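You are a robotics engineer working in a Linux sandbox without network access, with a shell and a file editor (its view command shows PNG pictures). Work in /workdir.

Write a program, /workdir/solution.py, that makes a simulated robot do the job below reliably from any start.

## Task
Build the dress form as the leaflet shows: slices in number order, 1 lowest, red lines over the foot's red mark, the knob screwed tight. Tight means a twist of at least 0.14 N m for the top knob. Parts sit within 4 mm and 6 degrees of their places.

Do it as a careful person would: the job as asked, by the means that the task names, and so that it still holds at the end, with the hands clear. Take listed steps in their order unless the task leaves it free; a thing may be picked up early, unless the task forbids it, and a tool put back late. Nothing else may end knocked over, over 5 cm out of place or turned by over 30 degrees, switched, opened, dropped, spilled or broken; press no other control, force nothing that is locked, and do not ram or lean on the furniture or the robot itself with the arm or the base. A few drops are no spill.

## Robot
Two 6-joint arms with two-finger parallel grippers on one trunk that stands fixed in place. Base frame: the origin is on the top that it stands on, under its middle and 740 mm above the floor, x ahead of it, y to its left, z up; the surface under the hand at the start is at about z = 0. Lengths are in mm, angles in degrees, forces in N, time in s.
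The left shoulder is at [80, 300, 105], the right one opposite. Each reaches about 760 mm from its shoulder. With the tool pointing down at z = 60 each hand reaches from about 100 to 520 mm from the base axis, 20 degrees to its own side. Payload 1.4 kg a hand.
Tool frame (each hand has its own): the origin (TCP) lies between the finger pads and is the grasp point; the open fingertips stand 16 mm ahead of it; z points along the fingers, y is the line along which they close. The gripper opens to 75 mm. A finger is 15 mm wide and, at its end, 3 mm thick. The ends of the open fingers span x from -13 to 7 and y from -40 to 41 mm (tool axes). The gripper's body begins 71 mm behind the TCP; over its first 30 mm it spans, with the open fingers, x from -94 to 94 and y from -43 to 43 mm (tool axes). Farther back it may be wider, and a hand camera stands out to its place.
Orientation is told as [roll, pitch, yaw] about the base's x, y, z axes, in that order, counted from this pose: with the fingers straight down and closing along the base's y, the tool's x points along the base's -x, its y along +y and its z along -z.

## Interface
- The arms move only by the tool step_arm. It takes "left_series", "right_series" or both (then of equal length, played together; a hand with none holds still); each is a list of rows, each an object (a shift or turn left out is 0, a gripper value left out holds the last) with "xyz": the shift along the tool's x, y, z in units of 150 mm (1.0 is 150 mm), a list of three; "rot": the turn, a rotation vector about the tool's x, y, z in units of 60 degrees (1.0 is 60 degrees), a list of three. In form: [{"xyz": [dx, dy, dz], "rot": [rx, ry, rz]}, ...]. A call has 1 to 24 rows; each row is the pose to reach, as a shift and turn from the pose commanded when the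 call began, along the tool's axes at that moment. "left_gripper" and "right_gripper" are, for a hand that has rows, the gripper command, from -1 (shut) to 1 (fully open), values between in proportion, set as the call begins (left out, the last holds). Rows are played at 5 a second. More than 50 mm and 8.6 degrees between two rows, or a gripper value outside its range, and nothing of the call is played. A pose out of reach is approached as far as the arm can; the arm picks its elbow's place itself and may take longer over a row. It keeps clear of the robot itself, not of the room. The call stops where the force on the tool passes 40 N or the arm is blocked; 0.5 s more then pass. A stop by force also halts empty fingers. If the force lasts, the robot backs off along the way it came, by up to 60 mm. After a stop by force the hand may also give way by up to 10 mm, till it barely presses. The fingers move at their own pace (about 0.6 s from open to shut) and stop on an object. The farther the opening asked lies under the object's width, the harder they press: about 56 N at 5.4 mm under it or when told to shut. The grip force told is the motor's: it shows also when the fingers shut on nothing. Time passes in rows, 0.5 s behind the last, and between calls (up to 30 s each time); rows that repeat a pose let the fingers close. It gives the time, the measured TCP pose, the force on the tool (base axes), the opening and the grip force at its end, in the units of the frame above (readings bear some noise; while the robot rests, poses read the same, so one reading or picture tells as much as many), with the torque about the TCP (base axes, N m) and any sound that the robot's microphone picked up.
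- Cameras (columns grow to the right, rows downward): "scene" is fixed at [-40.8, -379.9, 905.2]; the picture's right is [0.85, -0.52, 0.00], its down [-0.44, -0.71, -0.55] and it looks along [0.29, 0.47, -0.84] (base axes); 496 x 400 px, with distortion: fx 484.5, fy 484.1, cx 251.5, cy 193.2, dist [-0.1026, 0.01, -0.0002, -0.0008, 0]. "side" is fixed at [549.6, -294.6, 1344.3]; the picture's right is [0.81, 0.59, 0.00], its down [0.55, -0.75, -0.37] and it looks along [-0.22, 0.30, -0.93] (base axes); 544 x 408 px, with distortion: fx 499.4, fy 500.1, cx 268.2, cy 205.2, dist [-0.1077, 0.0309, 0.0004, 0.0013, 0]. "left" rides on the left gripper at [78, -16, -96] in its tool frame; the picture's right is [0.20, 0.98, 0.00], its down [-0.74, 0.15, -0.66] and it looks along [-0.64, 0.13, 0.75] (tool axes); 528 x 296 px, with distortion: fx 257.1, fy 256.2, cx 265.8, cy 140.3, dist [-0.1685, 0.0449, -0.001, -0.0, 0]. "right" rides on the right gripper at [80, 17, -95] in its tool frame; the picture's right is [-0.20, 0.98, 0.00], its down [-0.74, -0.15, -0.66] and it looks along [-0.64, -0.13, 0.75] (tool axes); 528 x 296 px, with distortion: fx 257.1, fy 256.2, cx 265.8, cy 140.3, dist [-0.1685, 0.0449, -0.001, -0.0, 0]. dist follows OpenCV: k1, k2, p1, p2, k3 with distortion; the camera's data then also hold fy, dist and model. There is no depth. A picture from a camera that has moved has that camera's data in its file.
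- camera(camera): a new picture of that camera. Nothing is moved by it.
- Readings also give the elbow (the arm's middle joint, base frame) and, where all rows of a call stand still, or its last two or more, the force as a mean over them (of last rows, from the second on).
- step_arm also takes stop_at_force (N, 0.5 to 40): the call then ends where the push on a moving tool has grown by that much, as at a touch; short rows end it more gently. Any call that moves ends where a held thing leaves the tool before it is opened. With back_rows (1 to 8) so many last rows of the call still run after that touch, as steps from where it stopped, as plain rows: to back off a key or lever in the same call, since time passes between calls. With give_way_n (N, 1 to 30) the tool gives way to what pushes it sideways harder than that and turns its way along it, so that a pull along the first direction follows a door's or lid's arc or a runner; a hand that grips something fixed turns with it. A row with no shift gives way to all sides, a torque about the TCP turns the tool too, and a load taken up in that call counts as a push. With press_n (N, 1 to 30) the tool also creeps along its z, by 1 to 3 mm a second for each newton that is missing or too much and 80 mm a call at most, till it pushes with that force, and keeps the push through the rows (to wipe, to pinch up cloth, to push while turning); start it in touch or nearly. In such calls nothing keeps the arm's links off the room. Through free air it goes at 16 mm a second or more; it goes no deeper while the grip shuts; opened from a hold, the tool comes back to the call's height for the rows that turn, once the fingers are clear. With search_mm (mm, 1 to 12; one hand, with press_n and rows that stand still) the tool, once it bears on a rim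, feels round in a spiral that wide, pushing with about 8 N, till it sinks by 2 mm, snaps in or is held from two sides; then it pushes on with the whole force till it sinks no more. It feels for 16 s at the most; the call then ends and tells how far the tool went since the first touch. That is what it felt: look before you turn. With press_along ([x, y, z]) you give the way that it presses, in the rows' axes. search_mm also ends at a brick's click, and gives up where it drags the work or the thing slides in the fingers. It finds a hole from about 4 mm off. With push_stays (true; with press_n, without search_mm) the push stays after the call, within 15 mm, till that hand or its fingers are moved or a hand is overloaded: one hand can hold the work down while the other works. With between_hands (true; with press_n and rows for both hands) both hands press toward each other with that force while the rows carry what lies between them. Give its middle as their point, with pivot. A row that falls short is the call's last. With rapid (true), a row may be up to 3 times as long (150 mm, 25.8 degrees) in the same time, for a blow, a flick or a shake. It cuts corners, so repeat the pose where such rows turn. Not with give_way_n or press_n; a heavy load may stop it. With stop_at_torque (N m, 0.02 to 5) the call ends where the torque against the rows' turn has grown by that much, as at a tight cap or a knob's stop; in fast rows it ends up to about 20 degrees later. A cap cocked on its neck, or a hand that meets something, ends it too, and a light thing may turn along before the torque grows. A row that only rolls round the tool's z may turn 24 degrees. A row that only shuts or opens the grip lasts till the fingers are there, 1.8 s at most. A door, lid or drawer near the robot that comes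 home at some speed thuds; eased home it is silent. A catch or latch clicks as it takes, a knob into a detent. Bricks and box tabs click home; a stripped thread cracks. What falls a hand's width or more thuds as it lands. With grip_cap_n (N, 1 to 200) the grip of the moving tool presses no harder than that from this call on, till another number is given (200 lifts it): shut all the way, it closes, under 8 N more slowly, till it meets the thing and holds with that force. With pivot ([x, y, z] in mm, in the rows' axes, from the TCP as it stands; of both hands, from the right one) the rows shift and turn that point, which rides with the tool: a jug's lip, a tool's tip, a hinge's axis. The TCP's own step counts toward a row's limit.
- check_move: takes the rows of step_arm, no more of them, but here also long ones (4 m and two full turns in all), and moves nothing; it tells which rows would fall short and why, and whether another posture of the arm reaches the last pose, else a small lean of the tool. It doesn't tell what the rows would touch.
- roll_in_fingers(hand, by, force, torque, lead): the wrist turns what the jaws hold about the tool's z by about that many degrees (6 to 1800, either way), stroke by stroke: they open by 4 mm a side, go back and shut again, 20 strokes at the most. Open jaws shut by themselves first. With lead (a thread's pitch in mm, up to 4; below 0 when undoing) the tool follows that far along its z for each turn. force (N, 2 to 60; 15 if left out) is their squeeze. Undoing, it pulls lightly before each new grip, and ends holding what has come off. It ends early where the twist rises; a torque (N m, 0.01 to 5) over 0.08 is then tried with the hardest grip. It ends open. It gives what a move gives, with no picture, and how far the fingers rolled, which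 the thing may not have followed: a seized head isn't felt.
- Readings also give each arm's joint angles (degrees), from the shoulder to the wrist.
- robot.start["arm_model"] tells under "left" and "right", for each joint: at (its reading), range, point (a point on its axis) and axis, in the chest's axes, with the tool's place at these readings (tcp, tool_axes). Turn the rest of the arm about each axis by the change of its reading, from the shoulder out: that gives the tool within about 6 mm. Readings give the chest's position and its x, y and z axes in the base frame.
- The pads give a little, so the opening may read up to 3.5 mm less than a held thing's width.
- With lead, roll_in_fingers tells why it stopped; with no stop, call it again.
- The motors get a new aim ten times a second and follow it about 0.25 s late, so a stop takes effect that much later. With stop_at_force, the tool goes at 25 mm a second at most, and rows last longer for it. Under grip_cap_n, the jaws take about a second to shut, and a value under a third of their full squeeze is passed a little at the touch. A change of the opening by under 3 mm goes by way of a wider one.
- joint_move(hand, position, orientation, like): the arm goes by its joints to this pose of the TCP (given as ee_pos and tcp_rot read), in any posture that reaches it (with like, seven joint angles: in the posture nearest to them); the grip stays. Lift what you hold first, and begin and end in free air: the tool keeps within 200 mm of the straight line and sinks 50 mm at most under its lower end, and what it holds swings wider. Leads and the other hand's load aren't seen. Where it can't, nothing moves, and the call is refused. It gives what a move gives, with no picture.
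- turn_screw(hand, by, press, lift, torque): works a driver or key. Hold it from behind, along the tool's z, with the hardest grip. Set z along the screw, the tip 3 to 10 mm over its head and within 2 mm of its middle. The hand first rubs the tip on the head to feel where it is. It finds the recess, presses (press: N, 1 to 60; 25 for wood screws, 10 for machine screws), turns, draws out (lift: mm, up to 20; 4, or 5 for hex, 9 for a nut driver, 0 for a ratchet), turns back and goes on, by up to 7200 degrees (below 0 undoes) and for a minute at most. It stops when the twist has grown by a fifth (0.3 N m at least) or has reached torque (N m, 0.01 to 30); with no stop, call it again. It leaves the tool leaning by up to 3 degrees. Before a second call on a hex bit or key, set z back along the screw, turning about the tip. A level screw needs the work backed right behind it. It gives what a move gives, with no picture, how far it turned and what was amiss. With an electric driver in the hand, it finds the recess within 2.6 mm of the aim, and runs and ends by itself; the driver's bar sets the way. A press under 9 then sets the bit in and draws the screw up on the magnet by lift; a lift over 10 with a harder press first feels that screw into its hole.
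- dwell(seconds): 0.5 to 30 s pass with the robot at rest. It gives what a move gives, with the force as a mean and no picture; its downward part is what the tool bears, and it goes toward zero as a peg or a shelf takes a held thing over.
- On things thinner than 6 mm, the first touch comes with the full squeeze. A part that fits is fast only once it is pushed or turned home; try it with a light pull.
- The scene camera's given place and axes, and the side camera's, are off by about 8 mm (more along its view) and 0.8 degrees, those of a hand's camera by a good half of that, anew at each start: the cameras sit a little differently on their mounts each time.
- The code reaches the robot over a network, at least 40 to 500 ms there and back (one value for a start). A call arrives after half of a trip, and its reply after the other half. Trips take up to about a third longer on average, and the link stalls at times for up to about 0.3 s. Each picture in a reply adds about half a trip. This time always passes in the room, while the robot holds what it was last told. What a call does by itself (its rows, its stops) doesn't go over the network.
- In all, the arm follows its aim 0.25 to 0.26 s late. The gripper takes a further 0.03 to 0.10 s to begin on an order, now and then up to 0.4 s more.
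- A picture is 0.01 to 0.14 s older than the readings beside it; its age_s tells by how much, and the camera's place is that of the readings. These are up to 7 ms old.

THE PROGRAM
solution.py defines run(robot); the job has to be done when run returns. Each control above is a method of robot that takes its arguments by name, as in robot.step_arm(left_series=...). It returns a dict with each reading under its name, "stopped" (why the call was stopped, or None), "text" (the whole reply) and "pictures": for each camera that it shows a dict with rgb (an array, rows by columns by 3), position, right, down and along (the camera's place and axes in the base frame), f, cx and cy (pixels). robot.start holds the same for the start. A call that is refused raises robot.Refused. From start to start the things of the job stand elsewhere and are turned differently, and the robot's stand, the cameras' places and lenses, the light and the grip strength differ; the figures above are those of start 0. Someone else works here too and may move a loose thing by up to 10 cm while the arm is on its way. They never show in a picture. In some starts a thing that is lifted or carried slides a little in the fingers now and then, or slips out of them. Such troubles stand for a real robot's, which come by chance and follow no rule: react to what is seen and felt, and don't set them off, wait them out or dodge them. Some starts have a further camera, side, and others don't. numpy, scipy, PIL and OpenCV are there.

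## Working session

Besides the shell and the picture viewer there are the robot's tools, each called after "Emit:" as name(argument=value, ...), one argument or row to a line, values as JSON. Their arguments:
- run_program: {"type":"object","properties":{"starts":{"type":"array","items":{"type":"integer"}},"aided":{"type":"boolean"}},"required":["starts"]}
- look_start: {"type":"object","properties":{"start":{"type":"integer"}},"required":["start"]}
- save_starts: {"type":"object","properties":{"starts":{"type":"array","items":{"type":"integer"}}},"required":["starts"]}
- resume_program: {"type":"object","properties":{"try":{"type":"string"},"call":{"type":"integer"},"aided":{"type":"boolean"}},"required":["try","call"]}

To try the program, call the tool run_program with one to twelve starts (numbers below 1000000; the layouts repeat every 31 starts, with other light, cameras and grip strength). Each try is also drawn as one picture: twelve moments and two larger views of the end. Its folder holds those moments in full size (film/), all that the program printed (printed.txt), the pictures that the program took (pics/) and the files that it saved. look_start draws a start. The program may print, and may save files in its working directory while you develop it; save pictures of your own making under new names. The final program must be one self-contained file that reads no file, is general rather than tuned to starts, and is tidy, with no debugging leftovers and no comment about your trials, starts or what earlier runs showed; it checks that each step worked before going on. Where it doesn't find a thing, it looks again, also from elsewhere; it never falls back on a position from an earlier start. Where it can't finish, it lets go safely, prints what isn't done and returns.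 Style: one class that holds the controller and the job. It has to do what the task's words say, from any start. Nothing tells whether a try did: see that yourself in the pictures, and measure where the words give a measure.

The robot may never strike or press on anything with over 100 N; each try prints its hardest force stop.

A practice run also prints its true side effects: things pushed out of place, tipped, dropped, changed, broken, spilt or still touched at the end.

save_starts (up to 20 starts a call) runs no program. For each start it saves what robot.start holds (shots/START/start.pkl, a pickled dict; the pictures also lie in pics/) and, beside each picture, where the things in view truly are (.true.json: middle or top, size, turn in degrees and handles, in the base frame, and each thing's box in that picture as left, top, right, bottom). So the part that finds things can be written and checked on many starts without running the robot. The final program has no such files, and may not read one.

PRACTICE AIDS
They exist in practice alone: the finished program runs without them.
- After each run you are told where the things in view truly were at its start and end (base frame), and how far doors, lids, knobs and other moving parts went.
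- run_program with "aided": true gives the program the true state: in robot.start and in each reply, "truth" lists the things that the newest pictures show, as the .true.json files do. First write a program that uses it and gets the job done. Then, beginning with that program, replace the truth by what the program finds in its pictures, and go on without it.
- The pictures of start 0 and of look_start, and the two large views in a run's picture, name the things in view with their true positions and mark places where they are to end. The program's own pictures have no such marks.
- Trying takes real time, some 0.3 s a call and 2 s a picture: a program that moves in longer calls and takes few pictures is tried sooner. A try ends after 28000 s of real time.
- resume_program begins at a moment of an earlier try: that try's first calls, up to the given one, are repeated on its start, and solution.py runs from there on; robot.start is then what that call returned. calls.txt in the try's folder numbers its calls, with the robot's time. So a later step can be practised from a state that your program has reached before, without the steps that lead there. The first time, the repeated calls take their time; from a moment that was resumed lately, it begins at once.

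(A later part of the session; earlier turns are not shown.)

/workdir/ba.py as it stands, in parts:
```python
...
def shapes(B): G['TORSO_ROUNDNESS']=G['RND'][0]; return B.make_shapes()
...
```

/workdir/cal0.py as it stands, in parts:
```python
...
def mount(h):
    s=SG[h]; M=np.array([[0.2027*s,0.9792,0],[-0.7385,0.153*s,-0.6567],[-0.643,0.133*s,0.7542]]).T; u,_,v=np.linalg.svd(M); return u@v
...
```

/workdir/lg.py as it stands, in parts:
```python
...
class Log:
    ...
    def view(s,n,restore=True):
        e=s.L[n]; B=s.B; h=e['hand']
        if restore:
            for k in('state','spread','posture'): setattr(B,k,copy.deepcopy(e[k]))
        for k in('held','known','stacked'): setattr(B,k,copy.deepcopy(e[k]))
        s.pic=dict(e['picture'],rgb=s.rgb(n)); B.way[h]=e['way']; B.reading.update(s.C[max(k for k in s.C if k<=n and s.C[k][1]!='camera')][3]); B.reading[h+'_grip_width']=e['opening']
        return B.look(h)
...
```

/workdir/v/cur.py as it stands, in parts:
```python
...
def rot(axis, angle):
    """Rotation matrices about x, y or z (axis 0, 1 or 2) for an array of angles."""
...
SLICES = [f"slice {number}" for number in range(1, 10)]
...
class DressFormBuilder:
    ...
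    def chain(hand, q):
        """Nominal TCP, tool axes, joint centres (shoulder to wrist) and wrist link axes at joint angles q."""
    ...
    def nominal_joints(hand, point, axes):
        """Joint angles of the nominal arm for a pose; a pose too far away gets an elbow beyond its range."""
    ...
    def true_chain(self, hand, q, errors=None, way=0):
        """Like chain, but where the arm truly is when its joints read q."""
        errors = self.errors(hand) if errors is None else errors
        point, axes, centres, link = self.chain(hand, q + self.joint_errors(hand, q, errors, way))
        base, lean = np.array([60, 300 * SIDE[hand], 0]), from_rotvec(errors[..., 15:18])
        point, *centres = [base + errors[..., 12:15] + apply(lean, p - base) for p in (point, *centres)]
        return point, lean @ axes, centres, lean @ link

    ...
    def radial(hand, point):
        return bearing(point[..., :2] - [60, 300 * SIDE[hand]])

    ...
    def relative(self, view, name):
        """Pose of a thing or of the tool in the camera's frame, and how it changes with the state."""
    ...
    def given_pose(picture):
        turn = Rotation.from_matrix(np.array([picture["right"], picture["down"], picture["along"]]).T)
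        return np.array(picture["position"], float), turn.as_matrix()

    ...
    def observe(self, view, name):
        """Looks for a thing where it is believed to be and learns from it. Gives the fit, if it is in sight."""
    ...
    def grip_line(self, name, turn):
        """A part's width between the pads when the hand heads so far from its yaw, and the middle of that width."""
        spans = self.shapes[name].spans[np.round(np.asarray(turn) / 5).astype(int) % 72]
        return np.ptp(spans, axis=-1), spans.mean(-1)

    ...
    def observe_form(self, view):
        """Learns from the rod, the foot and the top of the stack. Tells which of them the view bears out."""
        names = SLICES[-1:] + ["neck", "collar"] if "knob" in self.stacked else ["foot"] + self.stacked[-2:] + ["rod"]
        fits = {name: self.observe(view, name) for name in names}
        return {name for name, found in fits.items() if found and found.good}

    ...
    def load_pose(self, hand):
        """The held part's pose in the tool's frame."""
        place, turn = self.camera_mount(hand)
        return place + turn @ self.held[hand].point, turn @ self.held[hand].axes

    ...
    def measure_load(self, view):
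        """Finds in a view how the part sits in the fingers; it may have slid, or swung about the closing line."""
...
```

```bash
cd /workdir && cat > t13.py <<'E'
from lg import *
import re
for run in sys.argv[1:]:
    L=Log(run); lines=[l.split() for l in open(L.run+'/detail.txt') if re.match(r'\d+ pick',l)]
    for l in lines:
        n=int(l[0]); h=l[2]; k=5 if l[3] in('slice','hem') else 4; name=' '.join(l[3:k]); turn=int(l[k]); tilt=float(l[k+1])
        g=next((m for m in range(n+1,n+16) if m in L.C and L.C[m][3].get('by')=='grip'),None)
        if g is None: continue
        w=L.C[g][3][h+'_grip_width']; w2=L.C[g+1][3].get(h+'_grip_width',0); want=L.B.grip_line(name,turn)[0]
        if (name in SLICES and turn%180) or abs(w-want+1)>2.5 or abs(w2-w)>1: print(run,n,g,h,name,turn,tilt,'want %.1f got %.1f then %.1f'%(want,w,w2),L.C[g+1][3].get('by'),(L.C[g+1][3].get('stopped') or '')[:20])
E
python3 t13.py 020_start6 020_start24 020_start1 020_start7 020_start10 016_start3 016_start8; grep -vE "see |gap|stroke|lower" runs/020_start1/detail.txt | cut -c1-150 | awk '$1>=355 && $1<=425'; grep -vE "see |gap|stroke|lower" runs/020_start6/detail.txt | cut -c1-150 | awk '$1>=755 && $1<=875'
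```

```text
020_start6 595 604 left slice 7 330 0.0 want 62.3 got 52.6 then 52.6 rise 
020_start6 685 697 right slice 8 0 38.0 want 52.3 got 48.4 then 48.4 rise 
020_start6 764 775 left slice 9 315 35.0 want 63.9 got 37.8 then 74.5 grip 
020_start6 806 816 left slice 9 315 0.0 want 63.9 got 39.0 then 74.9 grip 
020_start6 824 834 left slice 9 330 10.0 want 53.2 got 41.0 then 41.0 rise 
020_start1 274 285 right slice 5 165 -18.0 want 46.8 got 43.8 then 43.8 rise 
020_start1 380 387 left slice 7 0 35.0 want 54.3 got 52.2 then 0.0 rise stopped in row 6 (le
020_start1 416 423 left slice 8 180 10.0 want 52.3 got 49.6 then 48.5 rise 
020_start7 379 389 right slice 9 15 20.0 want 46.3 got 37.8 then 37.5 rise 
020_start10 292 300 left slice 4 135 0.0 want 62.7 got 0.0 then 74.6 grip 
360 ===== slice 7
360 pick left slice 7 0 32.0 [120.9 -39.3 275.5]
372    load sc 0.66 ag 0.77 moved [-3.4 -0.3  0.9] [-1.4 -0.5  0.8] tilt 1.6 true 2 w 52.0
380 find slice 7 True [128.9 -75.6 267.7] 0.6449447588773489
380 pick left slice 7 0 35.0 [128.9 -75.6 267.7]
395 find slice 7 True [138.6 -75.9 268. ] 0.6449447588773489
395 pick left slice 7 0 35.0 [138.6 -75.9 268. ]
404    load sc 0.69 ag 0.72 moved [-0.3 -0.5 -0.2] [-0.7  0.1  0.1] tilt 0.7 true 1 w 52.2
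406    load sc 0.69 ag 0.77 moved [-0.   0.   0.1] [ 0.   0.2 -0.1] tilt 0.2 true 0 w 52.2
416 ===== slice 8
416 pick left slice 8 180 10.0 [363.9 171.4 180.4]
425    load sc 0.69 ag 0.91 moved [0.2 1.2 0.9] [ 4.5 -0.2 -0.7] tilt 4.3 true 5 w 48.5
425 put left [436.  188.   66.5]
764 ===== slice 9
764 pick left slice 9 315 35.0 [472.1 117.3  83. ]
784 find slice 9 True [469.2 108.2  50.4] 0.44061984472022925
784 pick right slice 9 0 38.0 [469.2 108.2  50.4]
796    load sc 0.60 ag 0.63 moved [ 0.5  1.3 -0.9] [-0.7  0.   0.4] tilt 1.1 true 1 w 39.8
806 find slice 9 True [480.2 321.6 347.5] 0.44061984472022925
806 pick left slice 9 315 0.0 [480.2 321.6 347.5]
824 find slice 9 True [479.  322.  303.1] 0.44061984472022925
824 pick left slice 9 330 10.0 [479.  322.  303.1]
836    load sc 0.51 ag 0.60 moved [-0.4  2.8  1.1] [ 4.3 -0.3 24.6] tilt 0.6 true 3 w 41.0
836 put left [436.  204.   37.7]
838    load sc 0.70 ag 0.86 moved [ 2.3 -0.9 -2.5] [2.1 0.6 0. ] tilt 2.2 true 2 w 41.0
843 pick right slice 9 0 44.0 [438.8 203.3  37.8]
857    load sc 0.60 ag 0.58 moved [ 0.8  3.8 -1.2] [-0.4 -0.3 -0.5] tilt 0.4 true 0 w 39.8
860    load sc 0.57 ag 0.54 moved [ 0.3  0.  -0.3] [-0.2  0.   0.4] tilt 0.4 true 1 w 39.8
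862    load sc 0.58 ag 0.59 moved [-0.  -0.1  0.2] [ 0.1 -0.1  0.1] tilt 0.2 true 0 w 39.8
872 ===== neck
872 pick right neck 0 35.0 [ 289.6 -229.4    0.4]
```

```bash
cd /workdir && grep -vE "gap|stroke|None" runs/020_start6/detail.txt | cut -c1-130 | awk '($1>=500 && $1<=595) || ($1>=872 && $1<=1010)' | sed 's/   */ /g' | cut -c1-100
```

```text
501 see slice 4 sc 0.54 ag 0.43 su 1.3 sh 0.21 [ 0.8 -0.4 -1.1 0.3 -0.1 -0.1] 
501 see slice 5 sc 0.71 ag 0.82 su 3.1 sh 0.70 [-1.2 -0.6 0.4 -0.4 0.4 0.1] 
501 see rod sc 0.72 ag 0.78 su 2.5 sh 0.52 [-0.2 1.3 0.1 0.2 1.2 -0.1] 
501 ===== slice 6
501 pick right slice 6 0 10.0 [ 110.5 -146.4 8.2]
503 see slice 6 sc 0.81 ag 0.91 su 1.3 sh 0.99 [ 0.1 -0.5 0.6 -0.5 -0.1 -0.4] 
505 see slice 6 sc 0.72 ag 0.83 su 0.8 sh 1.00 [ 0.4 0.2 0.1 -0.4 0.4 0. ] 
509 load sc 0.68 ag 0.87 moved [-0.3 -0. 0.2] [ 0.4 -0.3 0. ] tilt 0.7 true 0 w 51.1
509 put right [ 100. -132. 130.7]
512 load sc 0.68 ag 0.80 moved [ 0.2 -0.1 -0.3] [-0.2 -0. -0.2] tilt 0.3 true 0 w 51.1
517 see slice 6 sc 0.82 ag 0.91 su 1.3 sh 0.99 [-1.7 -0.3 0.3 -0.5 -0.3 -0.3] 
517 pick right slice 6 0 38.0 [ 101.7 -130.5 130.6]
519 see slice 6 sc 0.75 ag 0.78 su 2.4 sh 0.99 [ 0.6 -0.7 2.3 -0.8 0. 0.2] 
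521 see slice 6 sc 0.68 ag 0.72 su 1.1 sh 1.00 [-0.4 0.1 0.5 -0.7 0.2 -0.1] 
527 load sc 0.72 ag 0.74 moved [ 0.1 0.6 -0.6] [-0.1 -0.1 0.4] tilt 0.4 true 0 w 51.1
530 load sc 0.71 ag 0.70 moved [ 0.3 0.1 -0.2] [-0.1 0.3 -0. ] tilt 0.5 true 1 w 51.1
530 see rod sc 0.68 ag 0.72 su 1.9 sh 0.25 [ 0. -0.9 -0.9 0. -0.3 0.3] 
532 load sc 0.71 ag 0.68 moved [-0.1 -0. 0.1] [-0. -0. -0.1] tilt 0.1 true 0 w 51.1
532 see rod sc 0.70 ag 0.73 su 0.6 sh 0.21 [ 0.1 0. 0.5 -0.1 -0.2 0.1] 
538 lower 240 (0, 0, 0) True [0.1 0. 2.4]
539 lower 224 (0, 0, 0) True [ 0.9 -0. 2.9]
540 lower 165 (0, 0, 0) False [1. 0.7 6. ]
542 lower 224 (0, 0, 4) True [1.1 0.4 2. ]
543 lower 165 (0, 0, 4) False [1.2 0.6 3.7]
545 lower 224 (0, 0, -4) False [ 0.9 -0.3 3.9]
547 lower 224 (0, 0, 8) False [0.8 0.4 6. ]
549 lower 224 (0, 0, -8) False [-0. 0.8 8.2]
552 load sc 0.71 ag 0.72 moved [ 0.1 -0.1 -0.1] [ 0. -0. 0.1] tilt 1.4 true 1 w 51.1
552 see rod sc 0.44 ag 0.72 su 6.1 sh 0.21 [-3. -1.3 -0.2 -0.2 -0.8 -0.1] BAD
558 lower 240 (2, 0, 0) False [ 2.8 -0.6 9.8]
560 load sc 0.72 ag 0.70 moved [-0. 0. 0.1] [-0. 0.1 -0. ] tilt 1.1 true 1 w 51.1
560 see rod sc 0.62 ag 0.67 su 6.0 sh 0.20 [-3.4 0.1 -0.6 -0.1 -0.7 0.5] 
566 lower 240 (-2, 0, 0) True [-2.5 -0.8 2.2]
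567 lower 224 (-2, 0, 0) False [-2. -0.2 3.3]
569 lower 224 (-2, 0, 4) False [-2.4 0.9 9.6]
571 lower 224 (-2, 0, -4) False [-2.5 0.5 3.7]
573 lower 224 (-2, 0, 8) False [-2.3 0.5 9.6]
575 lower 224 (-2, 0, -8) True [-2.5 0.5 2.4]
576 lower 165 (-2, 0, -8) False [-1.7 0.4 3.1]
579 load sc 0.73 ag 0.72 moved [ 0.1 -0. -0.1] [ 0. 0.1 -0.1] tilt 0.2 true 1 w 51.1
579 see rod sc 0.52 ag 0.77 su 3.1 sh 0.22 [-1. -1.3 0.1 -0.2 -1. 0.3] 
585 lower 240 (0, 2, 0) True [-1.1 1.6 1.2]
586 lower 224 (0, 2, 0) True [-2.4 1. 2.6]
587 lower 165 (0, 2, 0) False [-2.2 1.7 3.1]
589 lower 224 (0, 2, 4) False [-2.1 0.6 11. ]
591 lower 224 (0, 2, -4) True [-1.7 0.6 1. ]
592 lower 165 (0, 2, -4) True [-1.6 0.8 2.9]
595 see slice 6 sc 0.70 ag 0.72 su 4.2 sh 0.71 [-1.3 -0.7 -2.1 -0.9 -2.1 0.7] 
595 see rod sc 0.76 ag 0.86 su 4.7 sh 0.43 [-0.7 1.1 0.8 -0.4 -2.3 1. ] 
595 ===== slice 7
595 pick left slice 7 330 0.0 [324.7 -71.7 228.8]
872 see slice 8 sc 0.50 ag 0.42 su 3.4 sh 0.23 [ 0.5 -0.6 -3.5 0.2 0.6 0.6] 
872 see slice 9 sc 0.62 ag 0.54 su 4.2 sh 0.70 [-1. -1. -0.7 0.2 0.2 -0.1] 
872 see rod sc 0.73 ag 0.75 su 5.3 sh 0.18 [-0.7 2.1 1.1 0.1 -0.4 0.8] 
872 ===== neck
872 pick right neck 0 35.0 [ 289.6 -229.4 0.4]
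874 see neck sc 0.68 ag 0.62 su 1.1 sh 0.99 [1.1 0.5 0.1 0.2 0.2 0.2] 
876 see neck sc 0.68 ag 0.61 su 0.4 sh 0.99 [-0. 0.1 0.3 -0. -0.8 0.1] 
884 load sc 0.67 ag 0.71 moved [-1.2 2.3 0.6] [-0.3 0.5 0.4] tilt 0.8 true 0 w 24.2
886 load sc 0.83 ag 0.77 moved [-0.3 0.1 0.3] [ 0.1 0. -0.1] tilt 0.3 true 1 w 24.2
886 see slice 9 sc 0.70 ag 0.69 su 6.7 sh 0.38 [-3. -2.2 -3.2 -0.2 -1.2 0.4] BAD
886 see rod sc 0.55 ag 0.66 su 5.0 sh 0.21 [-2.8 -0.6 -1.1 0.1 -0.9 0.6] 
892 lower 240 (0, 0, 0) True [-0.9 -0.3 1.7]
893 lower 224 (0, 0, 0) False [-0.6 -0.2 17.1]
895 lower 224 (0, 0, 4) False [-0. 0.7 16.7]
897 lower 224 (0, 0, -4) False [-0.4 -0.1 16.8]
899 lower 224 (0, 0, 8) False [ 0.1 1.1 17. ]
901 lower 224 (0, 0, -8) False [ 0.2 -0.8 16.5]
904 load sc 0.78 ag 0.74 moved [-0.2 -0.1 0.3] [-0.1 0. 0. ] tilt 0.4 true 0 w 24.2
904 see slice 9 sc 0.66 ag 0.69 su 5.2 sh 0.32 [-0.1 -2. -2.3 -0.4 -1.2 -0.3] 
904 see rod sc 0.49 ag 0.68 su 1.4 sh 0.21 [-0.2 0.3 -1. -0. -0.4 0.8] 
910 lower 240 (2, 0, 0) False [ 3.8 0.3 11. ]
912 load sc 0.82 ag 0.78 moved [ 0.1 -0. -0.1] [ 0. 0. -0.1] tilt 1.1 true 1 w 24.2
912 see slice 9 sc 0.69 ag 0.70 su 3.2 sh 0.33 [-0.2 -0.7 -2.1 -0.3 -1. -0.1] 
912 see rod sc 0.51 ag 0.71 su 2.3 sh 0.20 [ 0.2 1.1 -0.3 -0.1 -0.6 0.6] 
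915 lower 240 (-2, 0, 0) True [-1.6 -0.5 -0. ]
916 lower 224 (-2, 0, 0) True [-2.2 -0.2 0.8]
917 lower 216 (-2, 0, 0) True [-2.3 0.2 0.2]
920 see slice 9 sc 0.61 ag 0.67 su 1.9 sh 0.52 [-0.3 -0.7 -1.1 -0.2 -0.6 0. ] 
920 see neck sc 0.73 ag 0.66 su 2.8 sh 0.63 [-0.6 -0.6 -0.8 -0.5 0. -0.1] 
920 see rod sc 0.61 ag 0.64 su 4.5 sh 0.13 [ 0.5 1.6 0.5 -0.1 -0.2 0.4] 
920 ===== collar
920 pick right collar 70 35.0 [218. 49.7 0.2]
922 see collar sc 0.78 ag 0.88 su 0.6 sh 0.99 [-0.1 0.3 0. -0.1 0.7 0. ] 
924 see collar sc 0.82 ag 0.88 su 0.5 sh 0.99 [-0.3 -0.2 -0.3 0. 0.2 0.1] 
932 load sc 0.76 ag 0.82 moved [ 1.1 1.9 -0.1] [ 0.1 0.1 -0.2] tilt 0.6 true 1 w 28.1
934 load sc 0.71 ag 0.74 moved [-0.1 -0. 0.1] [ 0. -0.2 0.3] tilt 0.0 true 0 w 27.7
934 see slice 9 sc 0.41 ag 0.47 su 2.8 sh 0.27 [-1.7 -0.5 1. -0.3 -0.4 -0.8] 
934 see neck sc 0.64 ag 0.74 su 6.9 sh 0.59 [-0.3 -2.3 -2.6 -0.5 0. -0. ] BAD
936 load sc 0.69 ag 0.74 moved [-0. 0.1 0.1] [ 0.2 0.1 -0. ] tilt 0.3 true 0 w 27.7
936 see neck sc 0.63 ag 0.72 su 6.7 sh 0.64 [-0.6 -2.1 -3.3 -0.3 0. -0.1] BAD
936 see rod sc 0.53 ag 0.61 su 1.7 sh 0.13 [ 0.2 -0.5 -0.5 0. -0.1 0.4] 
942 lower 240 (0, 0, 0) True [-1.6 -0.7 -1.5]
943 lower 234 (0, 0, 0) True [-2.6 -0.2 -1.4]
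944 lower 234 (0, 0, 0) True [-2.4 0.1 -1.4]
947 see neck sc 0.78 ag 0.83 su 5.4 sh 0.26 [-1. -2.5 -2. -0.4 0. -0. ] 
947 see collar sc 0.75 ag 0.80 su 1.9 sh 0.86 [ 0. -0.6 -0.8 -0.1 0.1 0.2] 
947 ===== fit_knob
947 pick right knob 60 35.0 [ 224.7 -250.7 0.1]
949 see knob sc 0.63 ag 0.91 su 0.7 sh 0.98 [-0.4 -0.4 -0.1 0.1 -0.1 0.1] 
951 see knob sc 0.64 ag 0.90 su 0.9 sh 0.98 [-0.4 0.2 0.5 0.3 1.3 0.2] 
957 load sc 0.78 ag 0.84 moved [-2.2 1.9 0.5] [ 0.5 -0.3 -0.6] tilt 0.8 true 0 w 24.6
959 load sc 0.74 ag 0.86 moved [-0.1 -0.3 0.3] [ 0.2 -0.1 -0. ] tilt 0.2 true 1 w 24.6
959 see neck sc 0.31 ag 0.39 su 3.2 sh 0.41 [-1.8 -0.3 -1.9 0.5 -0.2 -0.2] BAD
959 see collar sc 0.72 ag 0.81 su 5.4 sh 0.87 [-1.7 -2.3 -2.3 0.3 -0. 0.3] 
965 lower 244 (0, 0, 0) False [ 0.2 -1.5 6.8]
966 load sc 0.72 ag 0.75 moved [-0.1 0. 0.1] [ 0. -0. 0.1] tilt 1.5 true 1 w 24.6
966 see neck sc 0.34 ag 0.27 su 1.5 sh 0.46 [-0.2 1. -1.6 0.2 0. 0.1] BAD
966 see collar sc 0.72 ag 0.80 su 3.3 sh 0.83 [-0.4 -1. -2. 0.1 0.1 0.4] 
971 lower 244 (2, 0, 0) False [2.7 0.2 7.2]
972 load sc 0.74 ag 0.84 moved [ 0. -0.1 0. ] [0. 0.6 0.1] tilt 1.0 true 1 w 24.6
972 see neck sc 0.56 ag 0.68 su 3.7 sh 0.33 [-0.6 -1.2 -0.5 -0.6 0.1 -0. ] 
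972 see collar sc 0.75 ag 0.81 su 1.4 sh 0.85 [ 0.1 -0.1 -1.1 -0.2 0.1 0.3] 
979 lower 244 (-2, 0, 0) False [-0.2 -1. 4.6]
980 load sc 0.68 ag 0.73 moved [-1.2 0.2 1.1] [-0.3 -3. 0.8] tilt 4.1 true 0 w 24.6
980 see neck sc 0.69 ag 0.72 su 4.9 sh 0.36 [-1.5 -0.1 -0.7 -0.4 0.2 0.6] 
980 see collar sc 0.72 ag 0.79 su 3.0 sh 0.76 [-0.6 0.5 -0.8 0.4 0.1 0.5] 
987 lower 244 (0, 2, 0) False [0.9 1.3 3.8]
988 load sc 0.68 ag 0.67 moved [ 0.7 -0.2 -0.8] [ 0.3 -1.2 -0.4] tilt 2.1 true 0 w 24.6
988 see neck sc 0.64 ag 0.74 su 4.1 sh 0.29 [ 0.1 -1.6 -1.8 -0.2 -0. -0.2] 
988 see collar sc 0.74 ag 0.79 su 1.2 sh 0.72 [ 0.2 -0.2 -0.7 0.4 0. 0.2] 
995 lower 244 (0, -2, 0) False [-0.2 -2.7 4.5]
996 load sc 0.64 ag 0.67 moved [-0.2 -0.1 0.2] [ 0.3 -0.6 -0.5] tilt 1.7 true 0 w 24.6
996 see neck sc 0.64 ag 0.69 su 9.0 sh 0.41 [-3.1 -0.3 -0.4 -0.7 0.3 0.6] BAD
996 see collar sc 0.73 ag 0.79 su 9.7 sh 0.72 [-3.1 0.3 -0.5 0.4 0.1 0.4] BAD
1003 lower 244 (4, 0, 0) False [0.4 0.2 4.1]
1004 load sc 0.65 ag 0.62 moved [ 0.1 -0.1 -0.2] [-0.1 -1.1 0. ] tilt 1.1 true 0 w 24.2
1004 see collar sc 0.77 ag 0.85 su 1.7 sh 0.71 [-0.2 -0.5 -0.8 0.5 0. 0.2] 
1008 see slice 9 sc 0.52 ag 0.56 su 1.0 sh 0.30 [-0.2 -0. -0. -0.3 -0.7 -0.1] 
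1008 see neck sc 0.65 ag 0.61 su 1.8 sh 0.16 [-0.6 -0.6 -0.6 -0.2 -0. -0. ] 
1008 see collar sc 0.77 ag 0.81 su 0.4 sh 0.60 [-0.1 0.2 -0.2 0.1 0. 0.1] 
```

```bash
cd /workdir && python3 - <<'E'
from lg import *
np.set_printoptions(precision=2,suppress=True,linewidth=200)
for run in ('020_start6','020_start24','020_start7','020_start1'):
    L=Log(run); B=L.B; D=[];E=[];P=[];P2=[];Lg=[];Lp=[]
    for n,e in L.L.items():
        if n-1 not in L.C or 'q' not in L.C[n-1][3]: continue
        r=L.C[n-1][3]; h=e['hand']; told=np.delete(r[h+'_joint angles'],2)
        if np.abs(told-r['q']).max()>2.1 or h!=B.builder: continue
        place,turn=B.given_pose(e['picture']); ax=turn@B.mount[h][1].T; qc=B.nominal_joints(h,place-ax@B.mount[h][0],ax)
        D.append(r['q']-qc); E.append(told-qc); pc=B.chain(h,qc)[0]; P.append(B.chain(h,r['q'])[0]-pc); P2.append(B.chain(h,told)[0]-pc); Lg.append(r['aim']-qc); Lp.append(B.chain(h,r['aim'])[0]-pc)
    f=lambda a:(np.mean(a,0),np.std(a,0))
    print(run,len(D)); print(' pose-cam',*f(D),' mm',*f(P)); print(' told-cam',*f(E),' mm',*f(P2)); print(' aim-cam ',*f(Lg),' mm',*f(Lp))
L=Log('020_start6'); B=L.B
for n in range(533,551):
    r=L.C[n][3]
    if 'aim' in r: print(n,'aim-q',r['aim']-r['q'],'aim-told',r['aim']-np.delete(r['right_joint angles'],2),'aimz %.1f'%B.chain('right',r['aim'])[0][2],r['right_ee_pos'],r['right_force'])
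E
```

```text
020_start6 189
 pose-cam [0.03 0.09 0.27 0.09 0.06 0.06] [0.12 0.15 6.54 0.15 0.06 0.12]  mm [ 0.57  0.59 -1.79] [ 6.96  6.96 29.45]
 told-cam [0.02 0.08 0.3  0.07 0.06 0.05] [0.12 0.15 6.54 0.14 0.06 0.13]  mm [ 0.57  0.58 -1.84] [ 6.97  6.96 29.45]
 aim-cam  [ 0.02  0.1   0.33 -0.    0.11  0.02] [0.27 0.48 6.8  0.64 0.3  0.34]  mm [ 0.89  0.49 -1.93] [ 7.19  6.92 29.72]
020_start24 167
 pose-cam [ 0.12 -0.08 -0.03  0.08  0.11  0.12] [0.21 0.22 0.23 0.15 0.13 0.21]  mm [-0.59  0.07  0.36] [0.69 0.56 0.4 ]
 told-cam [ 0.11 -0.08 -0.02  0.08  0.1   0.11] [0.2  0.22 0.24 0.15 0.12 0.2 ]  mm [-0.61  0.07  0.33] [0.69 0.57 0.42]
 aim-cam  [ 0.01 -0.12  0.15 -0.01  0.02  0.1 ] [0.31 0.36 0.46 0.32 0.28 0.39]  mm [-0.54  0.46 -0.27] [1.28 1.02 2.46]
020_start7 138
 pose-cam [-0.12 -0.08  0.16 -0.09 -0.07 -0.11] [0.13 0.22 0.31 0.18 0.13 0.12]  mm [ 0.2   0.59 -0.2 ] [0.49 0.56 0.36]
 told-cam [-0.11 -0.08  0.18 -0.1  -0.07 -0.11] [0.12 0.22 0.31 0.17 0.12 0.12]  mm [ 0.2   0.58 -0.25] [0.49 0.54 0.4 ]
 aim-cam  [-0.28 -0.05  0.18 -0.14 -0.3  -0.22] [0.28 0.4  0.59 0.37 0.42 0.3 ]  mm [ 0.55  0.61 -0.2 ] [0.99 1.27 1.86]
020_start1 151
 pose-cam [ 0.15 -0.15  0.17 -0.11  0.11  0.15] [0.14 0.14 0.22 0.18 0.12 0.14]  mm [-0.71 -0.17  0.07] [0.36 0.37 0.31]
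 told-cam [ 0.15 -0.15  0.18 -0.11  0.12  0.15] [0.14 0.14 0.22 0.18 0.11 0.14]  mm [-0.72 -0.17  0.04] [0.39 0.36 0.34]
 aim-cam  [ 0.13 -0.06 -0.05  0.05  0.11  0.15] [0.24 0.32 0.41 0.36 0.27 0.31]  mm [-0.52 -0.28  0.62] [1.07 1.09 1.78]
533 aim-q [-0.03 -1.22  2.22 -1.71  0.18  0.19] aim-told [ 0.01 -1.18  2.11 -1.64  0.16  0.19] aimz 273.3 [413.2, -118.9, 274.6] [1.5, 0.3, 1.2]
534 aim-q [ 0.01 -1.09  1.85 -1.44  0.29  0.01] aim-told [-0.04 -1.08  1.91 -1.44  0.27 -0.07] aimz 274.5 [413.3, -119.3, 275.0] [0.1, 0.8, -0.3]
535 aim-q [-0.03 -0.9   1.64 -1.32  0.37 -0.17] aim-told [-0.09 -0.88  1.51 -1.24  0.37 -0.18] aimz 274.5 [413.0, -119.7, 275.3] [0.1, 0.6, 1.1]
536 aim-q [-0.02 -0.8   1.64 -1.33  0.26 -0.2 ] aim-told [-0.04 -0.73  1.61 -1.24  0.25 -0.22] aimz 273.6 [413.5, -120.6, 275.0] [-1.7, -0.9, -2.5]
537 aim-q [-0.1  -0.61  1.43 -1.09  0.14 -0.2 ] aim-told [-0.09 -0.64  1.41 -1.13  0.09 -0.24] aimz 272.9 [413.6, -120.2, 274.9] [1.1, 0.0, 0.3]
538 aim-q [-0.09 -0.58  1.05 -0.78  0.08 -0.05] aim-told [-0.14 -0.57  1.06 -0.78 -0.   -0.14] aimz 259.1 [413.8, -120.6, 259.9] [0.6, -0.3, 1.4]
539 aim-q [-0.23 -0.77  1.41 -0.96 -0.12  0.04] aim-told [-0.17 -0.77  1.41 -0.99 -0.05  0.15] aimz 242.7 [414.1, -120.0, 244.2] [0.5, 0.3, 0.4]
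540 aim-q [-0.08 -0.37  1.42 -0.92  0.02  0.02] aim-told [-0.11 -0.31  1.4  -0.94 -0.04 -0.01] aimz 183.2 [413.8, -120.5, 187.9] [0.9, 0.2, 0.0]
541 aim-q [ 0.01 -0.32  1.08 -0.71  0.27 -0.05] aim-told [-0.04 -0.36  1.01 -0.65  0.22 -0.02] aimz 257.6 [414.2, -120.1, 260.3] [-1.5, -1.2, -1.6]
542 aim-q [-0.17 -0.7   1.57 -1.07 -0.2  -0.05] aim-told [-0.18 -0.63  1.5  -1.06 -0.28 -0.16] aimz 240.6 [415.1, -120.3, 243.5] [0.9, 0.2, 1.0]
543 aim-q [-0.23 -0.66  1.33 -0.89 -0.33 -0.03] aim-told [-0.14 -0.59  1.32 -0.86 -0.3  -0.04] aimz 183.3 [414.5, -120.6, 185.8] [0.6, 1.0, -0.2]
544 aim-q [-0.01  0.36 -0.01  0.06 -0.08  0.12] aim-told [ 0.01  0.29  0.08  0.   -0.03  0.18] aimz 259.2 [413.8, -122.0, 261.6] [-1.0, -1.6, -1.8]
545 aim-q [ 0.22 -0.25  1.91 -1.3   0.67  0.31] aim-told [ 0.22 -0.25  2.04 -1.33  0.71  0.26] aimz 237.9 [413.4, -119.3, 244.7] [-0.7, -0.4, 0.1]
546 aim-q [-0.15 -0.51  1.63 -1.33  0.04 -0.03] aim-told [-0.16 -0.5   1.56 -1.29 -0.03 -0.01] aimz 256.6 [412.1, -117.8, 260.2] [0.7, -0.1, -0.4]
547 aim-q [-0.02  0.06  0.94 -0.29 -0.44 -0.35] aim-told [ 0.01  0.08  0.95 -0.37 -0.51 -0.44] aimz 242.0 [414.9, -120.6, 247.6] [0.2, 0.8, 0.9]
548 aim-q [-0.12 -0.8  -0.28 -0.32 -0.11 -0.73] aim-told [-0.12 -0.85 -0.19 -0.34 -0.2  -0.72] aimz 256.1 [413.9, -119.2, 248.6] [0.9, 0.3, -3.9]
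549 aim-q [-0.1   0.08  1.07 -0.26  0.61  0.86] aim-told [-0.16  0.04  1.01 -0.28  0.57  0.78] aimz 242.9 [411.8, -118.2, 248.8] [0.3, -1.7, -0.7]
550 aim-q [-0.25 -1.11  0.57 -1.11  0.42  0.56] aim-told [-0.26 -1.17  0.64 -1.19  0.43  0.53] aimz 255.6 [411.2, -118.7, 249.5] [-0.6, -1.7, -6.0]
```

```bash
cd /workdir && cat > t14.py <<'E'
from lg import *
for run in sys.argv[1:]:
    L=Log(run); B=L.B; h=B.builder; print(run); last=None
    ns=sorted(L.L)
    for n,m in zip(ns,ns[1:]):
        e=L.L[n]
        if e['by'] in('aim_at_rod',) and L.L[m]['by']!='aim_at_rod':
            name=e['held'][h].name; T=e['truth']; B.state=L.L[m]['state']; B.held=copy.deepcopy(e['held']); B.stacked=e['stacked']; B.spread=e['spread'].copy(); B.posture=dict(e['posture'])
            v=L.view(n); B.measure_load(v); B.observe_form(v)
            p,a=B.true_chain(h,v.q,None,v.way)[:2]; lp=p+a@B.load_pose(h)[0]; f=B.place('foot')[0]
            ref=[k for k in ['foot']+e['stacked'] if k in T and k not in SLICES[4:8]][-1]
            c=B.shapes[name].faces.reshape(-1,3); c=(c.min(0)+c.max(0))/2; A=a@B.load_pose(h)[1]; lp=lp+A@c
            est=lp-f; true=np.array(T[name]['centre'])-np.array(T[ref]['centre'])*[1,1,0]; fr=rot(2,B.radial(h,f))
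            print(n,name,'err(est-true) radial,side,z',((est-true)@fr).round(1),'foot est',f[:2].round(1),'true',T[ref]['centre'][:2],ref)
E
python3 t14.py 020_start6 020_start24 020_start1 020_start7
```

```text
020_start6
122 stem err(est-true) radial,side,z [-2.1 -0.2 -0.6] foot est [ 415.1 -118.3] true [415.0, -118.0] foot
312 hem plate err(est-true) radial,side,z [-2.5 -0.3 -0.8] foot est [ 415.2 -118.4] true [415.0, -118.0] stem
334 slice 1 err(est-true) radial,side,z [-2.1  0.4 -0.6] foot est [ 415.3 -118.2] true [415.0, -118.0] hem plate
383 slice 2 err(est-true) radial,side,z [-1.3  1.6 -0.9] foot est [ 415.3 -118. ] true [415.0, -117.0] slice 1
409 slice 3 err(est-true) radial,side,z [-0.7  1.8 -1.5] foot est [ 415.4 -118. ] true [415.0, -116.0] slice 2
458 slice 4 err(est-true) radial,side,z [-1.   0.8 -1.7] foot est [ 415.4 -118.1] true [415.0, -117.0] slice 3
489 slice 5 err(est-true) radial,side,z [-1.2  0.2 -0.9] foot est [ 415.7 -118. ] true [415.0, -118.0] slice 4
532 slice 6 err(est-true) radial,side,z [ 0.6 -0.8 -0. ] foot est [ 415.6 -118.1] true [415.0, -118.0] slice 4
638 slice 7 err(est-true) radial,side,z [-3.3  1.3 -0.3] foot est [ 415.3 -118. ] true [412.0, -121.0] slice 4
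706 slice 8 err(est-true) radial,side,z [-2.8 -0.  -1.2] foot est [ 415.3 -117.9] true [412.0, -121.0] slice 4
862 slice 9 err(est-true) radial,side,z [-1.8  1.4 -1.2] foot est [ 415.2 -117.9] true [411.0, -121.0] slice 4
886 neck err(est-true) radial,side,z [-3.2  0.9 -0.1] foot est [ 415.2 -118.1] true [411.0, -120.0] slice 9
936 collar err(est-true) radial,side,z [-2.2  0.   0.4] foot est [ 415.3 -118.1] true [411.0, -121.0] neck
959 knob err(est-true) radial,side,z [-1.3 -0.1  0.9] foot est [ 415.3 -118.2] true [411.0, -121.0] collar
020_start24
99 stem err(est-true) radial,side,z [ 0.3 -0.6  0.3] foot est [222.7  89.5] true [224.0, 88.0] foot
126 hem plate err(est-true) radial,side,z [ 0.3  1.2 -1.9] foot est [223.2  88.8] true [225.0, 88.0] stem
148 slice 1 err(est-true) radial,side,z [-2.4 -0.5 -1. ] foot est [223.1  88.8] true [224.0, 88.0] hem plate
169 slice 2 err(est-true) radial,side,z [-1.6  0.5 -1.3] foot est [223.3  89.1] true [225.0, 89.0] slice 1
213 slice 3 err(est-true) radial,side,z [-1.   1.6 -1.3] foot est [223.3  89.4] true [225.0, 89.0] slice 2
252 slice 4 err(est-true) radial,side,z [-0.3  0.3 -1.5] foot est [223.2  89.6] true [225.0, 88.0] slice 3
295 slice 5 err(est-true) radial,side,z [-0.3 -1.4  0.6] foot est [222.9  89.6] true [224.0, 87.0] slice 4
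340 slice 6 err(est-true) radial,side,z [ 0.6 -0.5  0.3] foot est [222.9  89.7] true [224.0, 87.0] slice 4
383 slice 7 err(est-true) radial,side,z [-0.  -0.9 -0.6] foot est [223.   89.8] true [224.0, 87.0] slice 4
424 slice 8 err(est-true) radial,side,z [-0.2 -0.4 -0.8] foot est [222.9  89.9] true [224.0, 87.0] slice 4
469 slice 9 err(est-true) radial,side,z [-0.3 -1.1 -0.3] foot est [222.8  89.9] true [224.0, 87.0] slice 4
492 neck err(est-true) radial,side,z [-1.   0.7  0.9] foot est [222.7  90. ] true [225.0, 89.0] slice 9
514 collar err(est-true) radial,side,z [-0.6  0.1  0.4] foot est [222.8  90. ] true [225.0, 88.0] neck
535 knob err(est-true) radial,side,z [1.  0.5 0.4] foot est [222.8  90. ] true [225.0, 88.0] collar
602 knob err(est-true) radial,side,z [ 1.3 -0.2  0.7] foot est [222.9  90. ] true [224.0, 88.0] collar
681 knob err(est-true) radial,side,z [0.4 0.3 1.3] foot est [223.   89.8] true [224.0, 88.0] collar
020_start1
92 stem err(est-true) radial,side,z [-1.   0.2 -1. ] foot est [248.5  42.5] true [250.0, 42.0] foot
118 hem plate err(est-true) radial,side,z [-0.5  0.1 -1.7] foot est [248.1  42.7] true [250.0, 42.0] stem
140 slice 1 err(est-true) radial,side,z [-0.8  0.5 -1.5] foot est [248.2  43.1] true [251.0, 42.0] hem plate
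178 slice 2 err(est-true) radial,side,z [-0.2  1.1 -1.7] foot est [248.   43.3] true [251.0, 43.0] slice 1
218 slice 3 err(est-true) radial,side,z [-0.5  0.5 -1.1] foot est [248.1  43.2] true [250.0, 43.0] slice 2
263 slice 4 err(est-true) radial,side,z [-0.2  1.5 -1.9] foot est [248.2  43.1] true [251.0, 43.0] slice 3
310 slice 5 err(est-true) radial,side,z [ 0.4 -0.  -1.8] foot est [248.3  43. ] true [250.0, 42.0] slice 4
351 slice 6 err(est-true) radial,side,z [ 1.3  0.4 -0.8] foot est [248.3  43. ] true [250.0, 42.0] slice 4
406 slice 7 err(est-true) radial,side,z [-0.1 -0.5 -1.7] foot est [248.4  43.1] true [250.0, 42.0] slice 4
448 slice 8 err(est-true) radial,side,z [-0.1 -0.1 -1.6] foot est [248.3  43.2] true [250.0, 42.0] slice 4
489 slice 9 err(est-true) radial,side,z [ 0.1  0.5 -1. ] foot est [248.1  43.3] true [250.0, 42.0] slice 4
512 neck err(est-true) radial,side,z [-0.   1.2 -0.1] foot est [248.1  43.3] true [251.0, 43.0] slice 9
558 collar err(est-true) radial,side,z [-0.6 -0.   0.4] foot est [248.2  43.3] true [250.0, 42.0] neck
578 knob err(est-true) radial,side,z [ 0.7 -0.   0.5] foot est [248.1  43.3] true [250.0, 42.0] collar
020_start7
92 stem err(est-true) radial,side,z [-1.6  0.2 -0.6] foot est [342.5  63.7] true [342.0, 63.0] foot
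118 hem plate err(est-true) radial,side,z [-0.9 -1.4 -1.2] foot est [342.7  63.5] true [342.0, 62.0] stem
142 slice 1 err(est-true) radial,side,z [-1.5  0.9 -0.5] foot est [342.6  63.4] true [342.0, 63.0] hem plate
162 slice 2 err(est-true) radial,side,z [-1.5 -0.5 -0.6] foot est [342.5  63.3] true [341.0, 63.0] slice 1
184 slice 3 err(est-true) radial,side,z [-2.5 -1.2 -1. ] foot est [342.6  63.3] true [340.0, 63.0] slice 2
222 slice 4 err(est-true) radial,side,z [-2.4  0.1 -1.3] foot est [342.5  63.3] true [341.0, 63.0] slice 3
263 slice 5 err(est-true) radial,side,z [-0.2 -0.1 -1.6] foot est [342.4  63.2] true [342.0, 63.0] slice 4
310 slice 6 err(est-true) radial,side,z [-0.6  0.5 -1. ] foot est [342.   63.3] true [342.0, 63.0] slice 4
347 slice 7 err(est-true) radial,side,z [-1.1  0.7 -0.9] foot est [342.   63.3] true [342.0, 63.0] slice 4
368 slice 8 err(est-true) radial,side,z [-0.9 -0.  -1.1] foot est [342.   63.1] true [342.0, 63.0] slice 4
412 slice 9 err(est-true) radial,side,z [-0.2  0.2 -0.4] foot est [341.9  63.3] true [342.0, 63.0] slice 4
435 neck err(est-true) radial,side,z [-2.1 -0.9 -0. ] foot est [341.9  63.4] true [341.0, 63.0] slice 9
462 collar err(est-true) radial,side,z [-1.  -0.3  0.4] foot est [341.7  63.5] true [342.0, 63.0] neck
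485 knob err(est-true) radial,side,z [0.6 0.7 0.9] foot est [341.6  63.4] true [342.0, 63.0] collar
```

```bash
cd /workdir && python3 - <<'E'
from lg import *
for run in ('020_start24','020_start6','020_start1','020_start7','019_start3'):
    L=Log(run); B=L.B; h=B.builder; print(run); k=0
    for n,e in L.L.items():
        if e['by']=='start_knob':
            v=L.view(n); B.measure_load(v); f=B.observe(v,'collar'); T=e['truth']; held=B.held[h]
            p,a=B.true_chain(h,v.q,None,v.way)[:2]; lp=p+a@B.load_pose(h)[0]
            up=B.relative(v,'collar')[1]; rel=(held.point-f.point)@up@rot(2,B.radial(h,lp)-B.state[B.slots['foot']][2])
            print(n,'z %.1f'%lp[2],'rel',(rel-[0,0,9]).round(1),'true',np.array(T['knob']['centre'])-T['collar']['centre'],T['knob']['foot_top_z'],T['knob']['tilt'],'F',L.C[n-1][3][h+'_force'],'lagz %.1f'%(B.chain(h,L.C[n-1][3]['aim'])[0]-B.chain(h,L.C[n-1][3]['q'])[0])[2])
E
for r in 020_start24 020_start6 020_start1 020_start7; do grep gap runs/$r/detail.txt | sed -n '1p;2p;$p' | tr '\n' ' '; echo; done; grep -E "gap|stroke" runs/020_start1/detail.txt | tail -8
```

```text
020_start24
541 z 250.2 rel [1.3 0.8 9.7] true [ 0.  0. 27.] [249.0, 277.0] 1 F [0.1, 0.9, 0.8] lagz -5.7
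545 z 250.9 rel [ 3.2  1.1 10.5] true [ 2. -1. 28.] [250.0, 278.0] 1 F [0.0, 0.2, 3.8] lagz -6.0
551 z 248.4 rel [0.3 0.7 7.6] true [ 0.  0. 25.] [247.0, 275.0] 1 F [-0.4, -0.7, 2.3] lagz -4.0
557 z 250.4 rel [1.3 4.4 9.9] true [ 3.  3. 28.] [249.0, 278.0] 3 F [0.0, 0.4, 4.9] lagz -6.8
563 z 250.9 rel [-0.1 -2.1 10.2] true [-3. -1. 28.] [249.0, 278.0] 3 F [-0.3, -0.1, 2.5] lagz -6.1
568 z 250.5 rel [4.3 0.9 9.8] true [ 2. -2. 28.] [249.0, 278.0] 3 F [0.4, 0.2, 3.1] lagz -6.4
576 z 250.9 rel [-4.   0.9 10.2] true [-3.  4. 28.] [250.0, 278.0] 2 F [0.7, -1.4, 5.7] lagz -6.1
580 z 248.5 rel [-0.5  0.3  7.6] true [ 0.  1. 25.] [247.0, 275.0] 0 F [-1.7, -1.6, 3.0] lagz -3.5
607 z 250.3 rel [1.6 1.4 9.7] true [ 2.  0. 27.] [249.0, 277.0] 1 F [-0.7, 0.5, 1.8] lagz -5.9
615 z 251.1 rel [ 3.1  1.4 10.4] true [ 3. -1. 28.] [250.0, 278.0] 2 F [-0.9, -0.5, 3.6] lagz -6.7
623 z 251.1 rel [-1.2  1.7 10.4] true [ 0.  3. 28.] [250.0, 278.0] 3 F [1.0, 0.7, 3.0] lagz -7.5
631 z 251.2 rel [ 1.5  2.9 10.4] true [ 3.  1. 28.] [249.0, 278.0] 3 F [-0.4, -0.2, 2.4] lagz -5.4
637 z 251.5 rel [ 0.6 -1.6 10.8] true [-1. -1. 28.] [250.0, 278.0] 2 F [-1.1, 0.5, 3.8] lagz -7.3
644 z 251.3 rel [ 5.   1.6 10.5] true [ 5. -3. 28.] [249.0, 278.0] 3 F [0.9, 0.2, 3.0] lagz -6.5
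649 z 251.4 rel [-3.4  1.3 10.5] true [-2.  4. 28.] [250.0, 278.0] 2 F [0.0, -0.1, 2.4] lagz -7.6
657 z 248.7 rel [-0.   0.9  7.8] true [ 0.  0. 25.] [247.0, 275.0] 0 F [0.0, -0.6, 1.5] lagz -4.2
687 z 248.3 rel [0.7 1.  7.4] true [ 0.  1. 25.] [247.0, 274.0] 0 F [-0.7, -1.2, 2.6] lagz -4.0
020_start6
966 z 251.3 rel [ 1.8 -2.  10.2] true [ 2. -1. 28.] [250.0, 278.0] 1 F [0.0, 0.9, 3.4] lagz -6.7
972 z 251.3 rel [ 3.8 -0.6 10.2] true [ 3.  1. 28.] [250.0, 278.0] 1 F [0.2, -0.5, 3.3] lagz -8.2
980 z 248.5 rel [ 2.2 -0.2  7.1] true [ 0.  0. 25.] [247.0, 274.0] 0 F [0.5, 1.6, 2.3] lagz -4.3
988 z 248.2 rel [ 0.5 -0.2  7.3] true [ 0.  0. 25.] [247.0, 274.0] 0 F [1.2, 0.5, 3.8] lagz -4.3
996 z 248.4 rel [ 0.5 -0.4  7.4] true [ 0.  0. 25.] [247.0, 275.0] 0 F [0.1, 2.1, -0.1] lagz 1.8
1004 z 248.2 rel [ 0.4 -0.3  7.2] true [-1.  0. 25.] [247.0, 274.0] 0 F [0.2, 2.1, 5.0] lagz 0.0
020_start1
582 z 248.1 rel [ 2.1 -0.3  7.5] true [ 0.  0. 25.] [247.0, 274.0] 0 F [0.8, -1.7, 5.3] lagz -3.1
020_start7
492 z 248.0 rel [1.2 1.2 7.1] true [ 0.  1. 25.] [247.0, 275.0] 1 F [0.2, -2.2, 3.2] lagz -4.3
019_start3
577 z 247.9 rel [2.2 0.9 7.1] true [ 0.  1. 25.] [247.0, 274.0] 0 F [0.4, 0.6, 1.0] lagz -2.3
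691    gap 6.8 ([224.0, 88.0, 261.0], 106.0, 0, -41.0) 702    gap 6.8 ([224.0, 88.0, 261.0], 21.0, 0, -41.0) 951    gap 1.5 ([224.0, 92.0, 255.0], 99.0, 0, -48.0) 
1008    gap 7.4 ([411.0, -121.0, 261.0], 29.0, 0, 1.0) 1019    gap 7.4 ([411.0, -121.0, 261.0], -55.0, 0, 1.0) 1274    gap 0.6 ([410.0, -113.0, 255.0], 0.0, 0, -34.0) 
586    gap 6.6 ([250.0, 42.0, 261.0], -14.0, 0, -37.0) 597    gap 6.9 ([250.0, 42.0, 261.0], -97.0, 0, -37.0) 847    gap 1.2 ([253.0, 48.0, 255.0], -34.0, 0, -55.0) 
496    gap 7.6 ([342.0, 63.0, 261.0], -48.0, 0, 104.0) 507    gap 6.9 ([342.0, 63.0, 261.0], -130.0, 0, 104.0) 757    gap 1.6 ([342.0, 63.0, 255.0], -55.0, 0, 97.0) 
816 stroke 200 (84.0, np.False_) [0.05, 0.08, 0.07, 0.07, 0.05, 0.06]
817    gap 2.3 ([250.0, 43.0, 255.0], -144.0, 0, -37.0)
826 stroke 200 (84.0, np.False_) [0.04, 0.04, 0.05, 0.0, 0.07, 0.02]
827    gap 2.1 ([250.0, 43.0, 255.0], 131.0, 0, -37.0)
836 stroke 200 (84.0, np.False_) [0.0, 0.1, 0.0, 0.09, 0.03, 0.04]
837    gap 1.7 ([250.0, 43.0, 255.0], 47.0, 0, -37.0)
846 stroke 200 (84.0, np.True_) [0.02, 0.07, 0.03, 0.2, 0.23, 0.41]
847    gap 1.2 ([253.0, 48.0, 255.0], -34.0, 0, -55.0)
```

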